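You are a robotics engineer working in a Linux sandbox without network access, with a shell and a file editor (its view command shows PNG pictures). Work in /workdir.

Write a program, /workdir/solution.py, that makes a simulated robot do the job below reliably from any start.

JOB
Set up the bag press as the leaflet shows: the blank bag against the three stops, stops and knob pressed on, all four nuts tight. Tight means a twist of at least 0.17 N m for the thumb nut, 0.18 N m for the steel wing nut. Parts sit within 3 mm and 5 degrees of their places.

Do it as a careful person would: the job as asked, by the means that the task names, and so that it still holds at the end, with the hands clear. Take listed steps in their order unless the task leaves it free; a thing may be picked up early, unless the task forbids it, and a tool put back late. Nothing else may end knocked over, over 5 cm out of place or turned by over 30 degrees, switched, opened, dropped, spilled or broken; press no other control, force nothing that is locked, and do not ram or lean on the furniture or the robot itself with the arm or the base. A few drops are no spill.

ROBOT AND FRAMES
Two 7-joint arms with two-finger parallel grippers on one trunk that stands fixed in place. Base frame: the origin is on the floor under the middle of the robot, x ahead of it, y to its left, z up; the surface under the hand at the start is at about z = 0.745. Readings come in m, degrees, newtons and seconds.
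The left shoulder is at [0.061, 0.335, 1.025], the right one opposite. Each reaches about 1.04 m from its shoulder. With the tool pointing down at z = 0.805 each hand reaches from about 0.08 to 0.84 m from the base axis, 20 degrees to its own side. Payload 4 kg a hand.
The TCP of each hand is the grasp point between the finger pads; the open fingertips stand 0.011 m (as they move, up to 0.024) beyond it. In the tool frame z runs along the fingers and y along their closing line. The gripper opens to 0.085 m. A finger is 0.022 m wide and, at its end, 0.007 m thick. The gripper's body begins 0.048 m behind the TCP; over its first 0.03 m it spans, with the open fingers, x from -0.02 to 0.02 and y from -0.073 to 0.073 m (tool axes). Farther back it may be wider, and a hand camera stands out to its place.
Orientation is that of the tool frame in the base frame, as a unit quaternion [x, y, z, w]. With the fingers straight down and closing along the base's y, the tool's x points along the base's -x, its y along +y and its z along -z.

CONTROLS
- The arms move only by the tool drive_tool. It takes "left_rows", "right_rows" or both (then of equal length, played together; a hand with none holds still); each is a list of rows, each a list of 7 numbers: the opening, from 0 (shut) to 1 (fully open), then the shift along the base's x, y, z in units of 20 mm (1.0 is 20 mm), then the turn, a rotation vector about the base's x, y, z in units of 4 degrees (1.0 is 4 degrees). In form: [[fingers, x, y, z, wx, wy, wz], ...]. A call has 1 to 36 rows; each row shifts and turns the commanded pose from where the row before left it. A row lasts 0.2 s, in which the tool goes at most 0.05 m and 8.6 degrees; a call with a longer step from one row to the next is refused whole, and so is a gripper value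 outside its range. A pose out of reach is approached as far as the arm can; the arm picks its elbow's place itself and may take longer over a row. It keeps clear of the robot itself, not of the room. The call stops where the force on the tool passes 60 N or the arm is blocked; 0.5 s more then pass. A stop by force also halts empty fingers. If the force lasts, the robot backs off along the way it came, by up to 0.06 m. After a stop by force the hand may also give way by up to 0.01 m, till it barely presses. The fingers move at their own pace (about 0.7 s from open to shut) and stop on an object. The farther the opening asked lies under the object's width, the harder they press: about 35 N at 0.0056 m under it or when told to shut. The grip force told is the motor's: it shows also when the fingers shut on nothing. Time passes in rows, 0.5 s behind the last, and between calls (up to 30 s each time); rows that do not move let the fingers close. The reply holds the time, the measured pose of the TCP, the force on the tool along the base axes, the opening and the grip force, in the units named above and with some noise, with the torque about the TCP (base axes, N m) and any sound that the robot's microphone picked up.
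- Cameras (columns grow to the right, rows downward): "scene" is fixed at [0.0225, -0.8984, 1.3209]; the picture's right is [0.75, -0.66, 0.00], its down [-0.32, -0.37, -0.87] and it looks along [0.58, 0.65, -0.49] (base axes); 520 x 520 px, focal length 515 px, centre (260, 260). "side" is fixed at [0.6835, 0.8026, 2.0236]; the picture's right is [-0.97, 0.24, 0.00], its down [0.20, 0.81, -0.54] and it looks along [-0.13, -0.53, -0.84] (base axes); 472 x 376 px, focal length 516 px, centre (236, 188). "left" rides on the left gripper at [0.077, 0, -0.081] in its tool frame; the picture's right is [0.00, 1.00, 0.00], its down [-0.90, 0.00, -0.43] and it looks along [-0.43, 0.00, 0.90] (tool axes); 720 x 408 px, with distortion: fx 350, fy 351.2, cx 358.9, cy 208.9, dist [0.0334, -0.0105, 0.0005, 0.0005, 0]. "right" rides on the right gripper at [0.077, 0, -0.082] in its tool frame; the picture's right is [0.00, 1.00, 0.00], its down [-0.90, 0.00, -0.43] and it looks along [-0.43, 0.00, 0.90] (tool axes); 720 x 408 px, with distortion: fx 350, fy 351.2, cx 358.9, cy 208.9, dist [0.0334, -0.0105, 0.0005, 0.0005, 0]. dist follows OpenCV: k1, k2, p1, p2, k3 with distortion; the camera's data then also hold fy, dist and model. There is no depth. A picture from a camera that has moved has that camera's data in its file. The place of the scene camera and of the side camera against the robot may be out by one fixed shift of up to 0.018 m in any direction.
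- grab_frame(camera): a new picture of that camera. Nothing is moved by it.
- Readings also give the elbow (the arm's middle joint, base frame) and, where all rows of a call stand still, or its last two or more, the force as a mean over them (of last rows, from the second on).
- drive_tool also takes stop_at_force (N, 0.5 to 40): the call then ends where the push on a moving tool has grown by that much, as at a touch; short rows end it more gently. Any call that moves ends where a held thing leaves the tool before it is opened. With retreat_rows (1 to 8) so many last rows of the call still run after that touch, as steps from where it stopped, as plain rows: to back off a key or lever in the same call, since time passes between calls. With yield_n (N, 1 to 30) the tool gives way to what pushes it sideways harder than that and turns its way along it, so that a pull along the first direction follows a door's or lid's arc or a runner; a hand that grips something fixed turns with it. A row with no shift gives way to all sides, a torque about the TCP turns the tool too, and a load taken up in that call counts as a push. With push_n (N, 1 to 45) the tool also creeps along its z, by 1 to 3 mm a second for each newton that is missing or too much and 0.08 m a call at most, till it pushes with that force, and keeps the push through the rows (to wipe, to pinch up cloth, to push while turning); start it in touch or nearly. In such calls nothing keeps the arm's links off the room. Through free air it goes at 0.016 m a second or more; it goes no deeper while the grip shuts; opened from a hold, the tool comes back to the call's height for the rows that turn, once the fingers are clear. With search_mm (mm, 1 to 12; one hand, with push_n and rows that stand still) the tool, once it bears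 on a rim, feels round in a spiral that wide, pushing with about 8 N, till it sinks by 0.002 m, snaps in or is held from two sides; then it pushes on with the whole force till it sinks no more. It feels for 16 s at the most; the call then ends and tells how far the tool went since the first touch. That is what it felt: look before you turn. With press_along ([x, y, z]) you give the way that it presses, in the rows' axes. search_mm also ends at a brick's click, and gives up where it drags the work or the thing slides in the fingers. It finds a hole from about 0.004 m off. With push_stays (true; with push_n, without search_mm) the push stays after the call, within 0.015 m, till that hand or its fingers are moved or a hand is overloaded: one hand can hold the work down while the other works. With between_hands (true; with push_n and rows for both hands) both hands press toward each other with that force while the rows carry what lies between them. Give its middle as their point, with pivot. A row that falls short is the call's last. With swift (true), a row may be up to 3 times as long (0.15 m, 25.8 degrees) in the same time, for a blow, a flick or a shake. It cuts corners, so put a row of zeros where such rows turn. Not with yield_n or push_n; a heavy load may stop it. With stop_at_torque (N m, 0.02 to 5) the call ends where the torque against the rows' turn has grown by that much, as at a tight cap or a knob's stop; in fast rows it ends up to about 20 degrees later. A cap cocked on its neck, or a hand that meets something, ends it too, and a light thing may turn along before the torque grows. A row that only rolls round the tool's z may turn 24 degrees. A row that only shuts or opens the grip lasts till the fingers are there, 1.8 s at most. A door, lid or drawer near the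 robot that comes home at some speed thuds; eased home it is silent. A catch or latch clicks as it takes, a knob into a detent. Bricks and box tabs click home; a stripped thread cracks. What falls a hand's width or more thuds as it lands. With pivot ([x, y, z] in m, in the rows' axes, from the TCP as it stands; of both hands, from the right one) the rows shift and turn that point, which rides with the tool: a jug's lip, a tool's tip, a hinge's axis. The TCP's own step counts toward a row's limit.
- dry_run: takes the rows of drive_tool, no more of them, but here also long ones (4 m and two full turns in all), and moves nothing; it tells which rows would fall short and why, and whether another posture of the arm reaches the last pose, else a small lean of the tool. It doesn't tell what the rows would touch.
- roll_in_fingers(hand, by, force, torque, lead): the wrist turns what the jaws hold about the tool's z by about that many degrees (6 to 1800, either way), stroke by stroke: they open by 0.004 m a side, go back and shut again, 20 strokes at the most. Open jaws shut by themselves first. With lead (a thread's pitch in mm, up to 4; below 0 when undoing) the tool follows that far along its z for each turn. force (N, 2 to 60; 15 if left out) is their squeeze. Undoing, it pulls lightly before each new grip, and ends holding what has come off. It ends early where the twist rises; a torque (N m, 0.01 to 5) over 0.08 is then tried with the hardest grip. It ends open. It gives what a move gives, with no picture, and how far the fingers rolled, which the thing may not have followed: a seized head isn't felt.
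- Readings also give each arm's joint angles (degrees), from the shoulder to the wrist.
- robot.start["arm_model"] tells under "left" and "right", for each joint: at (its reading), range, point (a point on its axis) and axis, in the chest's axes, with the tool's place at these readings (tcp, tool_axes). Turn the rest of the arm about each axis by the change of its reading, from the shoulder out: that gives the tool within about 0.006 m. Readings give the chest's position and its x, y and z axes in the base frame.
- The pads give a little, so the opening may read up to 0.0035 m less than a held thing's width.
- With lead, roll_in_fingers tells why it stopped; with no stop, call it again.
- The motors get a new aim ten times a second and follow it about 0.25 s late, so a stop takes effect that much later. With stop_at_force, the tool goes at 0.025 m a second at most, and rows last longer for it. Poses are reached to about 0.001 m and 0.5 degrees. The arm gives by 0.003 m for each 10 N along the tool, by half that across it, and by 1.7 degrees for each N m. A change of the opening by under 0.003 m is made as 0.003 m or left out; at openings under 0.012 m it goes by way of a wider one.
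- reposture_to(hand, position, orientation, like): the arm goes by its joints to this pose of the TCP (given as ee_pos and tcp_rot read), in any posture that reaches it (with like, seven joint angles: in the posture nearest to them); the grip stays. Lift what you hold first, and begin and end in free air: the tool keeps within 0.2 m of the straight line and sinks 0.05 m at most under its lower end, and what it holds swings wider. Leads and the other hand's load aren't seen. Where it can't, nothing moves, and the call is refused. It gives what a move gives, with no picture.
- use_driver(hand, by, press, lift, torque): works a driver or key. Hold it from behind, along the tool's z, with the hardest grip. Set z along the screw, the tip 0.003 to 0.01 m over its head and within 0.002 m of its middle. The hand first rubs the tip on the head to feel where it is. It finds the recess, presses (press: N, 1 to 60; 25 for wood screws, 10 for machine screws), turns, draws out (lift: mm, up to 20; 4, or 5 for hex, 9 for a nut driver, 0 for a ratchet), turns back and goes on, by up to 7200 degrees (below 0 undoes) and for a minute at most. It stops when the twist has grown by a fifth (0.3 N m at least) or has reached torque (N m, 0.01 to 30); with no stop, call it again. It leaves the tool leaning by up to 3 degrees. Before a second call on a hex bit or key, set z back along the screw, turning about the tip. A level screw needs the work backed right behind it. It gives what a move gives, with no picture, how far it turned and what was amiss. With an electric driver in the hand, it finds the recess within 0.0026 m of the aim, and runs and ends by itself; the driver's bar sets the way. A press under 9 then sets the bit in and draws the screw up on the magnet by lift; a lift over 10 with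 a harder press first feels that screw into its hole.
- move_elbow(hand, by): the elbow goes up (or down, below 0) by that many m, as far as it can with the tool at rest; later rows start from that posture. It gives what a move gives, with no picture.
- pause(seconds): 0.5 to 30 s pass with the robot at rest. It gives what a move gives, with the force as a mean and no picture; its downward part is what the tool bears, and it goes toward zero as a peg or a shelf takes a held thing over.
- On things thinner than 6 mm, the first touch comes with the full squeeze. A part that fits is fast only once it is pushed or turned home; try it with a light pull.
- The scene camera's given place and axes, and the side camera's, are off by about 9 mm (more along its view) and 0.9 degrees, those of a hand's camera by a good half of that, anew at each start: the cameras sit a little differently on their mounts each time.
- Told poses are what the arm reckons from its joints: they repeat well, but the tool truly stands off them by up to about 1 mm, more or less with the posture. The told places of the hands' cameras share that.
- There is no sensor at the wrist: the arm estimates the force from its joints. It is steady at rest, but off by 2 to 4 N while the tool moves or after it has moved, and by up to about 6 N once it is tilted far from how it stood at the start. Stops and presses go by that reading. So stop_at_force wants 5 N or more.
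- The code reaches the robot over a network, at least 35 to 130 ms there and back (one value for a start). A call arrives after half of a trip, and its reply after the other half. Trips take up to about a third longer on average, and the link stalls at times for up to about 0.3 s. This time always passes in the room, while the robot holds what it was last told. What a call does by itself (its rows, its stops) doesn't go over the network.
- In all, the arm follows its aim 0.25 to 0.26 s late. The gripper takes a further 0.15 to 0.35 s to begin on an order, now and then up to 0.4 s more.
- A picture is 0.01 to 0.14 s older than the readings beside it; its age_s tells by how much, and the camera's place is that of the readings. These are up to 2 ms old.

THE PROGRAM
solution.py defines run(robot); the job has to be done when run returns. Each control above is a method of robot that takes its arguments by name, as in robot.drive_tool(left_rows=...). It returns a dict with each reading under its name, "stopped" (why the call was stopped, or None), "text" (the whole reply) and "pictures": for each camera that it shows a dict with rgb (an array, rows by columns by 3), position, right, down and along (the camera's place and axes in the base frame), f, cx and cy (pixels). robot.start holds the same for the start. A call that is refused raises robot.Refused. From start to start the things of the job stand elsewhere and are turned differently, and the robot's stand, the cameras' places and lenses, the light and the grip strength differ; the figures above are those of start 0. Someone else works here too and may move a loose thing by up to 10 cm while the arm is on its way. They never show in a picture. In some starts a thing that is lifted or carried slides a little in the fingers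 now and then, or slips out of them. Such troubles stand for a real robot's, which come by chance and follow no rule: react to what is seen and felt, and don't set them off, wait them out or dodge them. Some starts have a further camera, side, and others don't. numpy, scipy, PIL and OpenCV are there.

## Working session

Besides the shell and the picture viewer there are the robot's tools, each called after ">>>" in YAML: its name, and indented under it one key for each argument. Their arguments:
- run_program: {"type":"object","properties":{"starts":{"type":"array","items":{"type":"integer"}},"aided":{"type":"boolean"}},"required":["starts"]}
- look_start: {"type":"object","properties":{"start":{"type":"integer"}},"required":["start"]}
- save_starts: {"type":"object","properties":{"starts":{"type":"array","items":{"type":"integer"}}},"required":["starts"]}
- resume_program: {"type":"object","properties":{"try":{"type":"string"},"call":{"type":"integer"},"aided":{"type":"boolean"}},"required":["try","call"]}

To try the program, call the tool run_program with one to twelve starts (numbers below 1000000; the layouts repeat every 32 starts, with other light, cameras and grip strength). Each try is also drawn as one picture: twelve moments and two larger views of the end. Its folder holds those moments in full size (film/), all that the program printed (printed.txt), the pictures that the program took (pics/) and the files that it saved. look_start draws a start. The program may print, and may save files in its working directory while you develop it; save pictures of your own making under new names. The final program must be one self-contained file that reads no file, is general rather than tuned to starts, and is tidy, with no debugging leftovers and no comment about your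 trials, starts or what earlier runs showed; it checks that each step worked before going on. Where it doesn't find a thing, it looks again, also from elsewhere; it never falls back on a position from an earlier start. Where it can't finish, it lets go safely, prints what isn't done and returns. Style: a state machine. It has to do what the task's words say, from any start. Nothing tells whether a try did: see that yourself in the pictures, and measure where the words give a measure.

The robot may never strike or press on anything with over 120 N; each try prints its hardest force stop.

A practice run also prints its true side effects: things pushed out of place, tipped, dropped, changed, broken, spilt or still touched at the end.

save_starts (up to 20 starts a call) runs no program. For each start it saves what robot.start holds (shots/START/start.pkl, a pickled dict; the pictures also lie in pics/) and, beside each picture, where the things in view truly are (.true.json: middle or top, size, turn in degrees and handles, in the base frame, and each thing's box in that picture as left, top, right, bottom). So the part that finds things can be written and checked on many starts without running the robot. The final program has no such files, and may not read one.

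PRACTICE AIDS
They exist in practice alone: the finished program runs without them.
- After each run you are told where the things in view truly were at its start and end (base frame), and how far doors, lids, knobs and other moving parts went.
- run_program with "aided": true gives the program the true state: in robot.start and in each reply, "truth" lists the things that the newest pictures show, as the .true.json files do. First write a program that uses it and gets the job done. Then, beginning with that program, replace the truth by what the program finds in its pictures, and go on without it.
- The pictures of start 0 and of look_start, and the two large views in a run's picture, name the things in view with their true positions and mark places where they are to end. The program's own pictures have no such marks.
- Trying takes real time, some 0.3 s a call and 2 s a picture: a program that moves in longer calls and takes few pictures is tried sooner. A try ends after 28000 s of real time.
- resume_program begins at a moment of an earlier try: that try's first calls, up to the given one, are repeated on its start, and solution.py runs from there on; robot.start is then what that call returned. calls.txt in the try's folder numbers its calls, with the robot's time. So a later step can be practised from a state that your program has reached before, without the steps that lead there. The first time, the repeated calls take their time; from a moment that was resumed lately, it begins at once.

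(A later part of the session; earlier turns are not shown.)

```bash
cd /workdir && wc -l src/*.py && cat tmp/conf.json
```

```text
   425 src/a_geom.py
   113 src/b_shapes.py
   142 src/b_things.py
   179 src/c_arm.py
   125 src/d_calib.py
   198 src/e_find.py
   363 src/f_world.py
   398 src/g_plan.py
   717 src/h_job.py
  2660 total
{"real":2400,"troubles":6,"only":["stop","bag"]}
```

```bash
cd /workdir && cat src/h_job.py
```

```text
# ---------------------------------------------------------------- the job

# Places to look at (mm, plate's frame), each with the yaw of the hand.
SURVEY = {"left": [(-330, -60, -90), (-330, 90, 0), (-330, -70, 0), (-330, 230, 90), (-350, 270, 0), (-330, -40, 90),
                   (-110, 30, 45), (-60, 230, 150)],
          "right": [(360, -80, -90), (380, 200, -90), (380, 210, 0), (380, 30, 0), (380, -120, 0), (360, -50, 90),
                    (20, 0, -45), (150, 230, -150)]}
SEARCH_SPOTS = [(100, -160), (300, -130), (470, -130), (470, 60), (300, 60), (470, 260), (300, 260), (100, 60)]
SEARCH_YAWS = [-45, 45, 110]
PINS_OF = {PLATE: PLATE_PINS, BAR: BAR_PINS, SCREEN: SCREEN_PINS}
BAG_CONTACTS = np.array([(-145, 2.5, 0), (-141.5, -57.5, 0), (102.5, -57.5, 0)]) * MM
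THREAD_PITCH = 1 * MM
MOST_TROUBLES, MOST_ROUNDS, MOST_NUDGES = 8, 14, 12


class Trouble(Exception):
    """Something did not go as planned."""


class Step:
    """One part to be fitted: its place on its base, and how far above that place it first meets the base (mm).

    A part that has to be pressed or screwed home stays perched above its place till then.
    """

    def __init__(self, kind, base, spot, entry, perch=0.0, yaw=0.0):
        self.kind, self.base, self.spot = kind, base, placed(*np.multiply(spot, MM), yaw)
        self.entry, self.perch = entry * MM, perch * MM
        self.troubles = self.rounds = self.stagings = self.searches = self.nudges = 0

    def covers(self, points, margin):
        """Which of these points of the base lie under the part in its place, or within the margin round it."""
        points, corners = self.spot.inv(points)[..., :2], self.kind.shape.corners[:, :2]
        return ((points > corners.min(0) - margin) & (points < corners.max(0) + margin)).all(-1)

    def pins(self):
        """The shape of the base's pins at the part's place, or None."""
        pins = [pin for pin in PINS_OF[self.base] if self.covers(pin.mean(0) * MM, 0.018)]
        return Shape(pins, step=0.7) if pins and self.kind is not BAG else None


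def leaflet_steps():
    return ([Step(STOP, PLATE, (*xy, 0), 9, 3) for xy in STOP_PINS]
            + [Step(REST, PLATE, (*xy, 0), 14) for xy in REST_PLACES]
            + [Step(BLOCK, PLATE, (*xy, 0), 40) for xy in HINGE_STUDS]
            + [Step(BAR, PLATE, (0, 95, 0), 21)]
            + [Step(KEEPER, PLATE, (*xy, 21), 19) for xy in HINGE_STUDS]
            + [Step(THUMB_NUT, PLATE, (*xy, 30), 10, 6.5) for xy in HINGE_STUDS]
            + [Step(BAG, PLATE, (19.5, -1.2, 0), 18), Step(SCREEN, BAR, (0, -95.3, 3), 19)]
            + [Step(JAW, BAR, (*xy, 23), 21) for xy in BAR_STUDS]
            + [Step(WING_NUT, BAR, (*xy, 31.3), 12.7, 9, 90) for xy in BAR_STUDS]
            + [Step(KNOB, SCREEN, (0, -85, 20), 9, 3), Step(SQUEEGEE, PLATE, (0, SLOT_Y, 0), 18)])


class Job:
    """The state machine.  A state is a method that returns the next state, or raises Trouble."""

    def __init__(self, robot):
        self.robot, self.world, self.steps = robot, World(), leaflet_steps()
        self.arms = [Arm(robot, side) for side in ("left", "right")]
        self.arm = self.thing = self.obstacle = self.transfer = self.target = self.lost = None
        self.holding = self.plate_in_doubt = False

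    def run(self, state):
        while state:
            try:
                state = state()
            except (Trouble, self.robot.Refused) as trouble:
                print(f"{self.step.kind.name}: {trouble}")
                self.step.troubles += 1
                state = None if state == self.give_up else self.recover if self.step.troubles < MOST_TROUBLES else self.give_up

    @property
    def step(self):
        return self.steps[0]

    @property
    def goal(self):
        return self.world.one(self.step.base).pose @ self.step.spot

    @property
    def snapped(self):
        """Whether a snap was heard since the part was picked up."""
        return any("snap" in arm.news for arm in self.arms)

    def favouring(self, arm, by):
        return {other: by * (other is not arm) for other in self.arms}

    def nearest_arm(self, place):
        return min(self.arms, key=lambda arm: np.linalg.norm(arm.shoulder - place))

    # ------------------------------------------------------------ moving and looking

    def use(self, arm):
        """Makes this the working arm, with the other one out of its way."""
        if self.arm not in (None, arm):
            self.park()
        self.arm = arm

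    def park(self):
        self.go(Pose(self.arm.shoulder + 0.29 * X + 0.21 * self.arm.outward + 0.03 * Z, DOWN))

    def go(self, pose, opening=None):
        """Takes the hand, and what it holds, through free air to the pose."""
        arm, load = self.arm, self.thing if self.holding else None
        if opening is not None:
            arm.asked_opening = opening
        for attempt in range(3):
            way = route(self.world, arm, pose, load)
            if way and arm.move(*way, pace=0.028 if load else 0.045) and distance(arm.aim, arm.pose) < 6 * MM:
                arm.trim()
                arm.raise_elbow()
                return
            log("go failed", bool(way), arm.reply["stopped"], pose.p - arm.pose.p)  #DEV
            arm.take_pose_as_aim()
            self.check_hold()
            arm.raise_elbow()
            if attempt or not way:
                retreat = Pose(arm.shoulder + (0.36, 0, 0.09), tool_rotation(arm.yaw))
                arm.move(*route(self.world, arm, retreat, load) or [arm.aim.raised(0.05)])
                arm.unwind()
        arm.missed.append(pose)
        raise Trouble("the arm found no way")

    def descend(self, above, below, force, pace):
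        """Goes straight down from one pose to the other; tells whether it met nothing on the way."""
        return self.arm.move(above, below, pace=pace, stop_at_force=force)

    def check_hold(self):
        if self.holding and (self.arm.opening < self.transfer.width - 5 * MM or "left the tool" in self.arm.news):
            held = self.arm.pose @ self.thing.in_hand
            lowest = held(self.thing.shape.corners)[:, 2].min()
            self.thing.pose = held.raised(self.world.ground(held.p[None], self.thing)[0] - lowest)
            self.thing.rating, self.holding = 0.0, False
            raise Trouble("it slipped out of the fingers")

    def look_at(self, place, span, yaw=None, *but, along=Z):
        """Two views of the place, from a little apart."""
        arm, pose = self.arm, viewpoint(self.world, self.arm, place, span, yaw, *but, along=along)
        if not pose:
            raise Trouble("there is no view of it")
        self.go(pose, FULL_OPENING)
        views = [arm.look()]
        others = [pose.shifted(side * 0.05 * pose.R[:, 1]) for side in (1, -1)]
        other = min(others, key=lambda it: arm.strain(it.p, it.R) - 99 * self.world.clearance(hand_boxes(FULL_OPENING), it))
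        self.go(other if arm.strain(other.p, other.R) < np.inf else pose.raised(0.03))
        return views + [arm.look()]

    def tour(self, arm, spots, span):
        """Pictures of these spots; those that the arm cannot get to see are left out."""
        pictures = []
        for x, y, yaw in spots:
            target = self.world.plate.pose((x * MM, y * MM, 0.06 if abs(yaw) == 150 else -PLATE_THICKNESS))
            pose = viewpoint(self.world, arm, target, span, yaw, *self.world.riders(self.world.plate))
            if pose:
                self.use(arm)
                self.go(pose, FULL_OPENING)
                pictures.append(arm.picture())
        return pictures

    def sight_base(self, views):
        """Puts the step's base where these views show it; that cancels the errors of the arm and its camera."""
        base, pins = self.world.one(self.step.base), self.step.pins
        views = self.world.dress(views, base, *self.world.all(PINS))
        pose = slid_onto_edges(views, [base.shape, pins] if pins else [base.shape], base.pose, 8 * MM)
        if pins:
            pose, score = centred_on_pins(views, pins, pose)
        else:
            pose = fit(views, base.shape, pose, (1.5, 1.5, 0.02, 0.01, 0.01, 0.1), (3, 2, 2))
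            score = edge_score(views, base.shape, pose)
        log("base", ((pose @ self.step.spot).p - self.goal.p) / MM, score)  #DEV
        show("base", views[0], (pins or base.shape, pose))  #DEV
        if score < 0.4 - 0.04 * self.step.troubles:
            self.plate_in_doubt = True
            raise Trouble(f"the {base.kind.name} is not where it was seen")
        self.plate_in_doubt |= distance(pose, base.pose) > 4 * MM
        motion = pose @ base.pose.inv
        self.world.shift(base, motion)
        return motion

    def sight_in_place(self, views):
        """Tells whether these views show the part at the step's place or perched over it; if so, its pose is set."""
        thing, step = self.thing, self.step
        views = self.world.dress(views, thing)
        starts = [slid_onto_edges(views, [thing.shape], self.goal @ placed(z=rise, yaw=yaw), 4 * MM)
                  for rise in {0, step.perch} for yaw in (range(0, 180, 10) if step.kind is WING_NUT else [0])]
        fits = [fit(views, thing.shape, start, (2, 2, 2, 1.5, 1.5, 5), (6, 4, 3, 2, 2)) for start in starts]
        seen = best(Thing(thing.kind, pose, edge_score(views, thing.shape, pose)) for pose in fits)
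        log("in place", (seen.place - self.goal(thing.shape.centre)) / MM, rotation_vector(seen.pose.R @ self.goal.R.T), seen.rating, colour_score(views, thing.kind, seen.pose))  #DEV
        show("check", views[0], (thing.shape, seen.pose))  #DEV
        if seen.rating < 0.5 or not self.at_place(seen):
            return False
        thing.pose = seen.pose
        return True

    # ------------------------------------------------------------ states: finding things

    def find_plate(self):
        """Looks from where the hands start, from their easy postures, and then from ever higher up."""
        views = [arm.view(self.robot.start["pictures"][arm.side]) for arm in self.arms]
        for rise in (0, 0.06, 0.12):
            for arm in self.arms:
                arm.move(arm.aim.shifted(rise * (Z - arm.outward))) if rise else arm.unwind()
                views.append(arm.look())
            for view in views:
                view.grey = colour_cast(view.smooth[view.open_area > 0][::50])
            self.world.spot_plate(views)
            if self.world.plate:
                return self.survey
        return self.give_up

    def survey(self):
        """Tours the bench with both cameras, calibrates them on those pictures, and finds all the things."""
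        world, views = self.world, []
        for arm in self.arms:
            pictures = self.tour(arm, SURVEY[arm.side], 0.28)
            if not calibrate(arm, pictures):
                raise Trouble(f"the {arm.side} camera does not make out its fingers")
            bench = world.plate.pose(np.random.default_rng(0).uniform((0.26, -0.18, -0.018), (0.46, 0.37, -0.018), (300, 3)) * (-arm.outward[1], 1, 1))
            own = [arm.view(picture) for picture in pictures]
            arm.grey = colour_cast(np.vstack([view.sample(view.project(bench)[None])[0][view.sees(bench)] for view in own]))
            views += [arm.view(picture) for picture in pictures]
        world.spot_fixtures(views)
        world.spot_loose_things(views, LOOSE_KINDS)
        log_world(world)  #DEV
        return self.choose

    def choose(self):
        """Picks the part for the leaflet's next step."""
        world = self.world
        if not self.steps:
            return self.finish
        if self.plate_in_doubt:
            return self.track_plate
        if self.lost:
            return self.search_nearby
        if world.open_hunches():
            return self.follow_hunch
        if not world.loose(self.step.kind):
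            return self.search
        self.step.rounds += 1
        self.thing = min(world.loose(self.step.kind), key=lambda thing: (
            not self.at_place(thing), thing.rating > 0, not self.in_the_way(thing), thing.troubles, thing is not self.thing,
            thing.pose.tilt + 50 * np.linalg.norm(thing.place - self.goal.p)))
        if self.obstacle in world.things:
            self.thing = self.obstacle
        elif not self.in_the_way(self.thing):
            self.thing = next(filter(self.in_the_way, world.loose(*SMALL_KINDS)), self.thing)
        return self.inspect if self.step.rounds <= MOST_ROUNDS else self.give_up

    def in_the_way(self, thing):
        """Whether the thing lies at, under or next to the step's place."""
        return self.step.covers((self.world.one(self.step.base).pose.inv @ thing.pose)(thing.shape.points), 8 * MM).any()

    def at_place(self, thing):
        """Whether the thing sits at the step's place, or perches over it."""
        if thing.kind is not self.step.kind:
            return False
        apart = thing.place - self.goal(thing.shape.centre)
        if thing.kind is BAG:
            return thing.pose.tilt < 20 and np.linalg.norm(apart) < 0.06
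        pose = min((thing.pose @ same for same in thing.kind.same), key=lambda it: distance(it, self.goal))
        square = (np.linalg.norm(rotation_vector(pose.R @ self.goal.R.T)) < 5
                  and np.ptp((pose(thing.shape.corners) - self.goal(thing.shape.corners))[:, 2]) < 5 * MM)
        return (np.linalg.norm(apart[:2]) < 4.5 * MM and -3 * MM < apart[2] < self.step.perch + 3 * MM
                and (thing.pose.tilt < 9 if self.step.perch else square))

    def follow_hunch(self):
        """Takes a close look at the likeliest of the patches that were unclear from afar."""
        _, kinds, place = hunch = max(self.world.open_hunches(), key=lambda hunch: hunch[0])
        self.world.hunches = [other for other in self.world.hunches if other is not hunch]
        if viewpoint(self.world, self.nearest_arm(place), place, 0.17):
            self.use(self.nearest_arm(place))
            seen = self.world.spot_at(self.look_at(place, 0.17), kinds, place, SURE - 0.04 * self.step.searches)
            log("hunch", place, seen and (seen.kind.name, seen.rating))  #DEV
        return self.choose

    def look_for(self, kind, tours):
        views = [arm.view(picture) for arm, spots in tours.items() for picture in self.tour(arm, spots, 0.26)]
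        self.world.hunches = []
        for all_ways in (False, True):
            self.world.spot_loose_things(views, [kind], all_ways)
        log_world(self.world)  #DEV
        return self.choose

    def search_nearby(self):
        """Looks for a lost part round where it was last."""
        thing, self.lost = self.lost, None
        x, y, _ = self.world.plate.pose.inv(thing.place) / MM
        return self.look_for(thing.kind, {self.nearest_arm(thing.place): [(x, y - 50, 0), (x, y + 50, 0), (x - 50, y, 90), (x + 50, y, -90)]})

    def search(self):
        """Looks for the missing part over the whole bench, from new sides each time."""
< truncated lines 297-429 >
        log("set down", (self.arm.pose.p - tool.p) / MM, self.arm.reply["stopped"])  #DEV
        self.release()
        self.obstacle = None
        return self.choose

    def seat(self):
        """Lowers the part onto its pins or into its place; where it bears on a rim, it feels for the way in."""
        arm, step, tool = self.arm, self.step, self.target @ self.thing.in_hand.inv
        above = tool.raised(step.entry + 0.01)
        self.go(above)
        self.check_hold()
        arm.move(above)
        if step.kind is SCREEN:
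            tool = self.lead_in(tool)
        for attempt in range(5):
            height = arm.pose.p[2] - tool.p[2]
            if attempt == 0 or height > step.entry + 3 * MM:
                arm.move(tool.raised(-0.006), pace=0.0025, stop_at_force=7)
            else:
                arm.feel_down(12)
            log("seat", (arm.pose.p - tool.p) / MM, rotation_vector(arm.pose.R @ tool.R.T), arm.force, (arm.reply["stopped"] or "")[:50])  #DEV
            self.check_hold()
            on_its_pins = attempt > 1 and step.entry - 6 * MM > height
            if arm.pose.p[2] - tool.p[2] < step.perch + (6.5 if on_its_pins else 1.5) * MM:
                self.release()
                return self.fasten
            if np.linalg.norm((arm.pose.p - tool.p)[:2]) > 8 * MM:
                break
        raise Trouble("it does not go down")

    def lead_in(self, tool):
        """Brings the screen in edge by edge, first against the bar's back, then against one cheek; returns the pose for seating it."""
        across, away = self.target.R[:, 0], self.target.R[:, 1]
        side = np.sign(self.target.inv(tool.p)[0])

        def posed(pitch, roll, outward, forward, up):
            leaning = tool.turned(turn(across, -pitch) @ turn(away, side * roll), self.target((side * 0.1, 0.095, 0)))
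            return leaning.shifted((side * outward * across + forward * away + up * Z) * MM)

        for way, lowered in (([posed(4.5, 0, 0, -3, 22)], posed(4.5, 0, 0, -3, 12)),
                             ([posed(4.5, 0, 0, 1, 12), posed(0, 0, 0, 1, 12), posed(0, 3, -3.5, 1, 12)], posed(0, 3, -3.5, 1, 4))):
            self.arm.move(*way, pace=0.002, swing=1.5)
            if not self.arm.move(lowered, pace=0.003, stop_at_force=8):
                raise Trouble("it meets something on its way in")
        self.arm.move(posed(0, 3, 2.5, 1, 4), posed(0, 0, 2.5, 1, 4), posed(0, 0, 0, 1, 3), pace=0.002, swing=1)
        return posed(0, 0, 0, 1, 0)

    def release(self):
        arm = self.arm
        self.thing.pose, self.holding = arm.pose @ self.thing.in_hand, False
        arm.set_opening(self.transfer.last_opening)
        if not arm.move(arm.aim.shifted(0.04 * way_out(arm.aim)), pace=0.015):
            arm.take_pose_as_aim()

    def lay_bag(self):
        """Stands the bag just behind the front stops, and lowers it onto its back with the far finger."""
        arm, bag = self.arm, self.thing
        tool, foot = self.target @ bag.in_hand.inv, self.target((0, -57.5 * MM, 0))
        across = self.goal.R[:, 0]
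        leaning = tool.turned(turn(across, -10), foot)
        arm.move(tool, leaning, pace=0.006, swing=3)
        self.holding = False
        arm.set_opening(0.022)
        top = self.target((0, 57.5 * MM, 0))
        tips = leaning((0, 0, fingertip(0.022) - 0.014))
        along = (tips - top) @ across * across
        arc = [Pose(foot + turn(across, -angle) @ (top - foot) + along - 0.011 * self.goal.R[:, 1] - (fingertip(0.022) - 0.014) * tool.R[:, 2], tool.R)
               for angle in range(20, 61, 5)]
        arm.move(*arc, pace=0.008, swing=3)
        arm.move(arm.aim.shifted(0.02 * self.goal.R[:, 1]), arm.aim.shifted(0.025 * self.goal.R[:, 1] + 0.04 * Z), pace=0.006)
        bag.pose = self.goal.shifted(3 * MM * across)
        return self.align_bag

    # ------------------------------------------------------------ states: making a part fast

    def fasten(self):
        return {STOP: self.press, KNOB: self.press, THUMB_NUT: self.screw_thumb_nut, WING_NUT: self.screw_wing_nut,
                BAG: self.align_bag}.get(self.step.kind, self.check)

    def press(self):
        """Presses the part home with the shut fingertips, listening for its snap."""
        thing = self.thing
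        top = np.r_[thing.pose.p[:2], self.goal(thing.shape.corners)[:, 2].max()]
        stance = fingertip_stance(self.world, self.favouring(self.arm, 1), top, thing)
        if not stance:
            raise Trouble("no hand can press it")
        arm, pose = stance
        self.use(arm)
        self.go(pose.raised(0.015), 0)
        self.descend(pose.raised(0.014), pose.raised(-0.045), 40, 0.003)
        left = abs(arm.pose.p[2] - pose.p[2])
        if not self.snapped and left < self.step.perch + MM:
            arm.move(pose.raised(-0.037), pace=0.003)
        log("pressed", (arm.pose.p - pose.p) / MM, arm.force, self.snapped)  #DEV
        arm.move(pose.raised(0.03))
        if left > (self.step.perch + MM if self.snapped else 1.2 * MM * (self.step.troubles > 1)):
            raise Trouble("it is not home")
        thing.pose = Pose(np.r_[thing.pose.p[:2], self.goal.p[2]], self.goal.R)
        return self.check

    def begin_strokes(self, height, opening, carried):
        """Strokes round the nut as it will sit in the end, and how far above that it is now."""
        nut = self.thing
        rise = np.clip(nut.pose.p[2] - self.goal.p[2], 0, self.step.perch)
        nut.pose = placed(*nut.pose.p[:2], self.goal.p[2], nut.pose.yaw)
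        strokes = plan_strokes(self.world, self.favouring(self.arm, 1), nut, height, opening, carried)
        if not strokes:
            raise Trouble("no hand can turn it")
        log("strokes", strokes.arm.side, strokes.lean, strokes.first, strokes.last, rise / MM)  #DEV
        self.use(strokes.arm)
        return strokes, rise

    def straddle(self, strokes, yaw, rise, opening):
        """Brings the open fingers down round the nut."""
        self.go(strokes.at(yaw, 0.034), opening)
        if not self.descend(strokes.at(yaw, 0.032), strokes.at(yaw, rise), 12, 0.005):
            raise Trouble("the fingers met something on their way down")

    def screw_thumb_nut(self):
        """Turns the nut with the hardest grip, stroke by stroke, till it stands and its corners force the fingers apart."""
        strokes, rise = self.begin_strokes(6.5 * MM, 0.034, True)
        arm, first, last = self.arm, strokes.first, strokes.last
        self.straddle(strokes, first, rise, 0.034)
        while rise > -6 * THREAD_PITCH:
            arm.set_opening(0.015)
            if abs(arm.opening - 0.023) > 3 * MM:
                raise Trouble("the fingers did not shut on it")
            openings = []
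            for start, end in itertools.pairwise([first, *np.linspace(last, last + 44, 5 if rise < MM else 1)[::-1]]):
                strokes.sweep(start, end, max(rise, 0))
                openings.append(arm.opening)
            log("stroke", rise / MM, (arm.pose.p - arm.aim.p) / MM, arm.force, np.round(np.array(openings) / MM, 1))  #DEV
            arm.set_opening(0.034)
            if (openings - np.minimum.accumulate(openings)).max() > 0.6 * MM:
                arm.move(arm.aim.raised(0.04), pace=0.015)
                return self.check
            rise -= (first - last) / 360 * THREAD_PITCH
            strokes.sweep(last, first, max(rise, 0))
        raise Trouble("it does not get tight")

    def screw_wing_nut(self):
        """Drives the wings round between the nearly shut fingers, half a turn a time, till the twist rises twice running."""
        strokes, rise = self.begin_strokes(10 * MM, 0.047, False)
        arm, wings, last, tight = self.arm, self.thing.pose.yaw, strokes.last + 15, 0

        def entry():
            return strokes.first - (strokes.first - wings) % 180

        yaw = entry()
        self.straddle(strokes, yaw, rise, 0.03)
        while rise > -5 * THREAD_PITCH:
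            arm.set_opening(0.02)
            if arm.opening > 0.026:
                raise Trouble("the wings lie across the fingers")
            through = strokes.sweep(yaw, last, max(rise, 0), rise < 2.3 * MM, stop_at_torque=0.4)
            log("stroke", rise / MM, yaw, arm.yaw, (arm.pose.p - arm.aim.p) / MM, arm.force, arm.torque, (arm.reply["stopped"] or "")[:60])  #DEV
            for _ in range(0 if through else 5):
                if arm.torque[2] < 0.42:
                    arm.move(strokes.at(arm.yaw - 3, max(rise, 0)))
                    log("   on", arm.torque[2], arm.opening)  #DEV
            rise -= max(yaw - arm.yaw - 35, 0) / 360 * THREAD_PITCH
            wings, twist = arm.yaw + 35, arm.let_go(0.047)
            log("   twist", twist)  #DEV
            tight = tight + 1 if twist > 0.26 else 0
            if tight == 2:
                arm.move(arm.aim.raised(0.04), pace=0.015)
                self.thing.pose = placed(*self.thing.pose.p, wings)
                return self.check
            strokes.sweep(arm.yaw, entry(), max(rise, 0))
            yaw = entry()
        raise Trouble("it does not get tight")

    def align_bag(self):
        """Measures the gaps between the bag and the three stops."""
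        world, bag = self.world, self.thing
        views = self.look_at(self.goal.p, 0.3, 0, bag)
        world.track_stops(views)
        views = world.dress(views, bag)
        guesses = [placed(*bag.pose.p[:2], PLATE_LEVEL, bag.pose.yaw)] + [self.goal @ placed(yaw=yaw) for yaw in range(-9, 10, 3)]
        starts = [slid_onto_edges(views, [bag.shape], pose, 0.022) for pose in guesses]
        seen = best(sighting(views, BAG, fit(views, bag.shape, start, (4, 4, 0.05, 0.02, 0.02, 4), (8, 5, 3, 2, 2))) for start in starts)
        log("bag", (self.goal.inv @ seen.pose).p / MM, (self.goal.inv @ seen.pose).yaw, seen.rating)  #DEV
        show("bag", views[0], (bag.shape, seen.pose), (THREE_STOPS_SHAPE, world.plate.pose))  #DEV
        if seen.rating < SURE:
            raise Trouble("it does not lie flat on the plate")
        bag.pose = seen.pose
        return self.nudge_bag if self.bag_gaps().max() > (1 + 0.15 * self.step.nudges) * MM else self.next_step

    def bag_gaps(self):
        """How far the bag stands off the left stop and off the two front stops."""
        moved = (self.goal.inv @ self.thing.pose)(BAG_CONTACTS) - BAG_CONTACTS
        return moved[(0, 1, 2), (0, 1, 1)]

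    def nudge_bag(self):
        """Closes the widest gap: the shut fingertips push the bag's opposite edge, no farther than the gap is wide."""
        bag, gaps, pad = self.thing, self.bag_gaps(), 6.65 * MM
        self.step.nudges += 1
        if gaps.argmax() == 0:
            inward, edges = -X, [(145, y, 0) for y in (0, -20, 20)]
        else:
            inward, edges = -Y, [(x, 57.5, 0) for x in ((-20, -137), (-20, 99))[gaps.argmax() - 1]]
        for edge in np.multiply(edges, MM):
            start = bag.pose(edge - (pad + 2 * MM) * inward)
            reach = self.goal.R @ inward * ((edge - self.goal.inv(start)) @ inward - pad + 0.5 * MM)
            stance = fingertip_stance(self.world, self.favouring(self.arm, 2), start, bag, reach=reach)
            if stance and self.step.nudges < MOST_NUDGES:
                arm, pose = stance
                self.use(arm)
                self.go(pose.raised(0.015), 0)
                arm.move(pose.raised(0.014), pose.raised(-2 * MM), pace=0.004)
                pose = pose.raised(arm.pose.p[2] - pose.p[2] - 0.2 * MM)
                arm.move(pose, pose.shifted(reach), pace=0.002)
                log("nudged", reach / MM, (arm.pose.p - arm.aim.p) / MM, (pose.p[2] - stance[1].p[2]) / MM, arm.force)  #DEV
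                arm.move(pose.shifted(reach - 2 * MM * unit(reach)), pose.raised(0.03), pace=0.01)
                return self.align_bag
        raise Trouble("it does not come to lie against the stops")

    # ------------------------------------------------------------ states: checking, recovering, ending

    def check(self):
        """Looks whether the part sits at its place; if not, it finds out how else the part lies."""
        thing = self.thing
        views = self.look_at(thing.place, 0.15 + thing.shape.radius, None, thing)
        if not self.sight_in_place(views):
            self.lost = None if self.world.spot_again(views, thing) else thing
            self.plate_in_doubt = True
            raise Trouble("it does not sit at its place")
        return self.next_step

    def next_step(self):
        thing, goal = self.thing, self.goal
        self.plate_in_doubt |= np.linalg.norm((thing.pose.p - goal.p)[:2]) > 3 * MM
        thing.pose = placed(*goal.p, thing.pose.yaw if thing.kind is WING_NUT else goal.yaw)
        thing.base, self.obstacle = self.world.one(self.step.base), None
        done = self.steps.pop(0)
        return self.recheck_bag if done.kind is SQUEEGEE or done.kind is SCREEN and done.troubles else self.choose

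    def recheck_bag(self):
        """Takes up the bag's step again: the bag lies loose, and the work above it may have shifted it."""
        self.steps.insert(0, next(step for step in leaflet_steps() if step.kind is BAG))
        self.thing = self.world.one(BAG)
        self.thing.base = None
        return self.align_bag

    def track_plate(self):
        """Looks whether the plate has been shifted."""
        self.plate_in_doubt = False
        self.world.track_plate(self.look_at(self.world.plate.pose.p, 0.36, None, *self.world.all(BAG, SCREEN)))
        return self.choose

    def recover(self):
        """Frees the hand, setting down what it holds, so that the step can begin anew."""
        arm, thing = self.arm, self.thing
        if not self.world.all(PINS):
            return self.survey if self.world.plate else self.find_plate
        if thing:
            thing.troubles += 1
        self.plate_in_doubt |= self.step.troubles % 3 == 2
        arm.take_pose_as_aim()
        if self.holding:
            arm.move(arm.aim.raised(0.05), pace=0.015)
            self.check_hold()
            self.target = plan_putting_aside(self.world, arm, thing)
            if self.target:
                return self.set_down
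            return self.give_up
        if self.world.clearance(hand_boxes(arm.opening), arm.pose) < 0.01:
            arm.set_opening(min(arm.opening + 2 * PLAY, FULL_OPENING))
            arm.move(arm.aim.raised(0.04), pace=0.015)
        return self.choose

    def give_up(self):
        """Lets go of what is held where it touches down, and tells what is not done."""
        print("Not done:", ", ".join(step.kind.name for step in self.steps))
        if self.holding:
            self.arm.move(self.arm.aim.raised(MAT_LEVEL - self.arm.aim.p[2]), pace=0.005, stop_at_force=8)
            self.release()
        if self.arm:
            self.park()

    def finish(self):
        self.park()
        print("The bag press is set up.")


def run(robot):
    job = Job(robot)
    job.run(job.find_plate)
```

```bash
cd /workdir && sed -n 295,432p src/h_job.py
```

```text
    def search(self):
        """Looks for the missing part over the whole bench, from new sides each time."""
        if self.step.searches == len(SEARCH_YAWS):
            return self.give_up
        yaw = SEARCH_YAWS[self.step.searches]
        self.step.searches += 1
        return self.look_for(self.step.kind, {arm: [(x * -arm.outward[1], y, yaw * arm.outward[1]) for x, y in SEARCH_SPOTS] for arm in self.arms})

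    def next_transfer(self, arms):
        world, thing, step, goal = self.world, self.thing, self.step, self.goal
        if step.kind is BAG:
            goal = goal @ Pose((3 * MM, -51.5 * MM, 59 * MM), turn(X, 90))
        if thing.kind is not step.kind or thing is self.obstacle:
            transfer = plan_moving_aside(world, arms, thing)
        elif thing.kind is WING_NUT and abs(thing.pose.R[2, 1]) > 0.92:
            transfer = plan_righting(world, arms, thing)
        else:
            transfer = plan_transfer(world, arms, thing, goal, step.entry, 3 + step.stagings)
        return transfer or plan_rough_transfer(world, arms, thing)

    def inspect(self):
        """Takes a close look at the part, with the hand that is to pick it up."""
        thing, yaw = self.thing, None
        transfer = None if self.at_place(thing) else self.next_transfer(self.favouring(self.arm, 0.3))
        if transfer and thing.kind in SMALL_KINDS:
            yaw = yaw_and_lean((transfer.start @ transfer.take).R)[0]
        self.use(transfer.arm if transfer else self.nearest_arm(thing.place))
        views = self.look_at(thing.place, 0.15 + thing.shape.radius, yaw, thing, along=thing.telling_line)
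        if thing.kind is self.step.kind and self.in_the_way(thing) and self.sight_in_place(views):
            return self.fasten
        place, line = thing.place, thing.telling_line
        there = self.world.spot_again(views, thing)
        log("inspect", thing.kind.name, there and ((thing.place - place) / MM, thing.pose.p, thing.pose.yaw, thing.pose.tilt, thing.rating))  #DEV
        show("inspect", views[0], (thing.shape, thing.pose))  #DEV
        if not there:
            self.lost = thing
            raise Trouble("it is not where it was seen")
        if self.at_place(thing):
            return self.fasten
        return self.plan if np.linalg.norm(thing.place - place) < 0.03 and abs(thing.telling_line @ line) > 0.8 else self.choose

    def plan(self):
        """Plans the part's next transfer; if no hand gets at it, its nearest neighbour is to be moved first."""
        thing = self.thing
        self.transfer = self.next_transfer(self.favouring(self.arm, 2))
        if not self.transfer:
            self.obstacle = self.world.nearest_obstacle(thing)
            raise Trouble(f"no hand can take the {thing.kind.name}")
        log_transfer(self.transfer)  #DEV
        self.use(self.transfer.arm)
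        return self.sight_bar if thing.kind is SCREEN and self.transfer.final else self.grasp

    def sight_bar(self):
        """The screen will hide the bar from the hand that carries it, so that hand looks at the bar first."""
        transfer, bar = self.transfer, self.world.one(BAR)
        views = self.look_at(bar.place, 0.2, yaw_and_lean((transfer.goal @ transfer.hold).R)[0])
        transfer.goal = self.sight_base(views) @ transfer.goal
        return self.grasp

    # ------------------------------------------------------------ states: moving a part

    def grasp(self):
        """Makes sure from just above, if the part shows from there, that it has not been moved; takes it and lifts it."""
        arm, thing, transfer = self.arm, self.thing, self.transfer
        tool = transfer.start @ transfer.take
        back = way_out(tool)
        self.go(tool.shifted(0.035 * back), transfer.first_opening)
        views = self.world.dress([arm.look()], thing)
        seen = fit(views, thing.shape, transfer.start, (2, 2, 0.02, 0.02, 0.02, 1), (6, 4, 3, 2))
        log("pregrasp", (seen(thing.shape.centre) - thing.place) / MM, rotation_vector(seen.R @ transfer.start.R.T), edge_support(views, thing.shape, seen), edge_score(views, thing.shape, seen))  #DEV
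        show("pregrasp", views[0], (thing.shape, seen))  #DEV
        if thing.kind is not BAG and edge_support(views, thing.shape, seen)[1] > 20:
            if edge_score(views, thing.shape, seen) < 0.35:
                raise Trouble("it has been moved")
            tool = seen @ transfer.take
        if not (arm.move(tool.shifted(0.03 * back)) and arm.move(tool, pace=0.005, stop_at_force=12)):
            raise Trouble("the fingers met something on their way down")
        arm.set_opening(0 if transfer.rough else max(0, transfer.width - 8 * MM))
        log("gripped", arm.opening, transfer.width, (arm.pose.inv @ tool).p / MM)  #DEV
        if transfer.rough:
            transfer.width = max(arm.opening, 8 * MM)
        if not transfer.width - 4.5 * MM < arm.opening < max(transfer.width + 2.5 * MM, transfer.first_opening - 7.5 * MM):
            raise Trouble("the fingers did not shut on it")
        thing.in_hand = Pose((arm.pose.inv @ tool).p * (1, 0, 1)) @ transfer.hold.inv
        self.holding = True
        for any_arm in self.arms:
            any_arm.news = ""
        arm.move(arm.aim.raised(0.045), pace=0.012)
        self.check_hold()
        return self.carry

    def sight_held(self, view):
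        """Finds how the part sits in the fingers: as it was taken, unless the picture clearly shows that it slid."""
        thing = self.thing
        expected, axes = view.hand @ thing.in_hand, view.hand.R
        pose = fit([view], thing.shape, expected, (1, 0.05, 0.02, 0.02, 0.1, 0.02), (5, 3, 2, 2), axes)
        starts = [expected.turned(turn(axes[:, 1], angle), view.hand.p).shifted(-drop * Z) for angle in (-8, 0, 8) for drop in (0, 4 * MM)]
        slid = max((fit([view], thing.shape, start, (5, 0.05, 5, 0.05, 10, 0.05), (10, 6, 4, 3, 2, 2), axes) for start in starts),
                   key=lambda it: edge_score([view], thing.shape, it))
        scores = [edge_score([view], thing.shape, it) for it in (pose, slid)]
        log("held", *[(axes.T @ (it(thing.shape.centre) - expected(thing.shape.centre)) / MM, axes.T @ rotation_vector(it.R @ expected.R.T)) for it in (pose, slid)], scores)  #DEV
        clearly = scores[1] > scores[0] + 0.1 + 0.2 * ramp(distance(slid, pose), 4 * MM, 1.5 * MM)
        thing.in_hand = view.hand.inv @ (slid if clearly else pose)
        show("held", view, (thing.shape, view.hand @ thing.in_hand))  #DEV
        if max(scores) < 0.25 or clearly and np.linalg.norm(rotation_vector(slid.R @ expected.R.T)) > 9:
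            raise Trouble("it has twisted in the fingers")

    def carry(self):
        """Brings the part near its target, and looks at both."""
        arm, thing, transfer, step = self.arm, self.thing, self.transfer, self.step
        self.target = transfer.goal
        above = (self.target @ thing.in_hand.inv).raised(0.018 + step.entry * transfer.final)
        blind = thing.kind in (BAG, SCREEN) or not transfer.final
        base = self.world.one(step.base)
        self.go(above if blind else hover_pose(self.world, arm, thing, above, base.pose((step.pins or base.shape).points)))
        self.check_hold()
        if thing.kind is BAG:
            return self.lay_bag
        view = arm.look()
        if not transfer.rough:
            self.sight_held(view)
        if not transfer.final:
            step.stagings += 1
            return self.set_down
        thing.pose = view.hand @ thing.in_hand
        if not blind:
            self.target = self.sight_base([view]) @ self.target
        return self.seat

    def set_down(self):
        """Lowers the part onto the mat, for a new grip or for the other hand."""
        tool = self.target @ self.thing.in_hand.inv
        self.go(tool.raised(0.015))
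        self.check_hold()
        self.arm.move(tool.raised(-0.5 * MM), pace=0.004, stop_at_force=10)
        log("set down", (self.arm.pose.p - tool.p) / MM, self.arm.reply["stopped"])  #DEV
        self.release()
        self.obstacle = None
```

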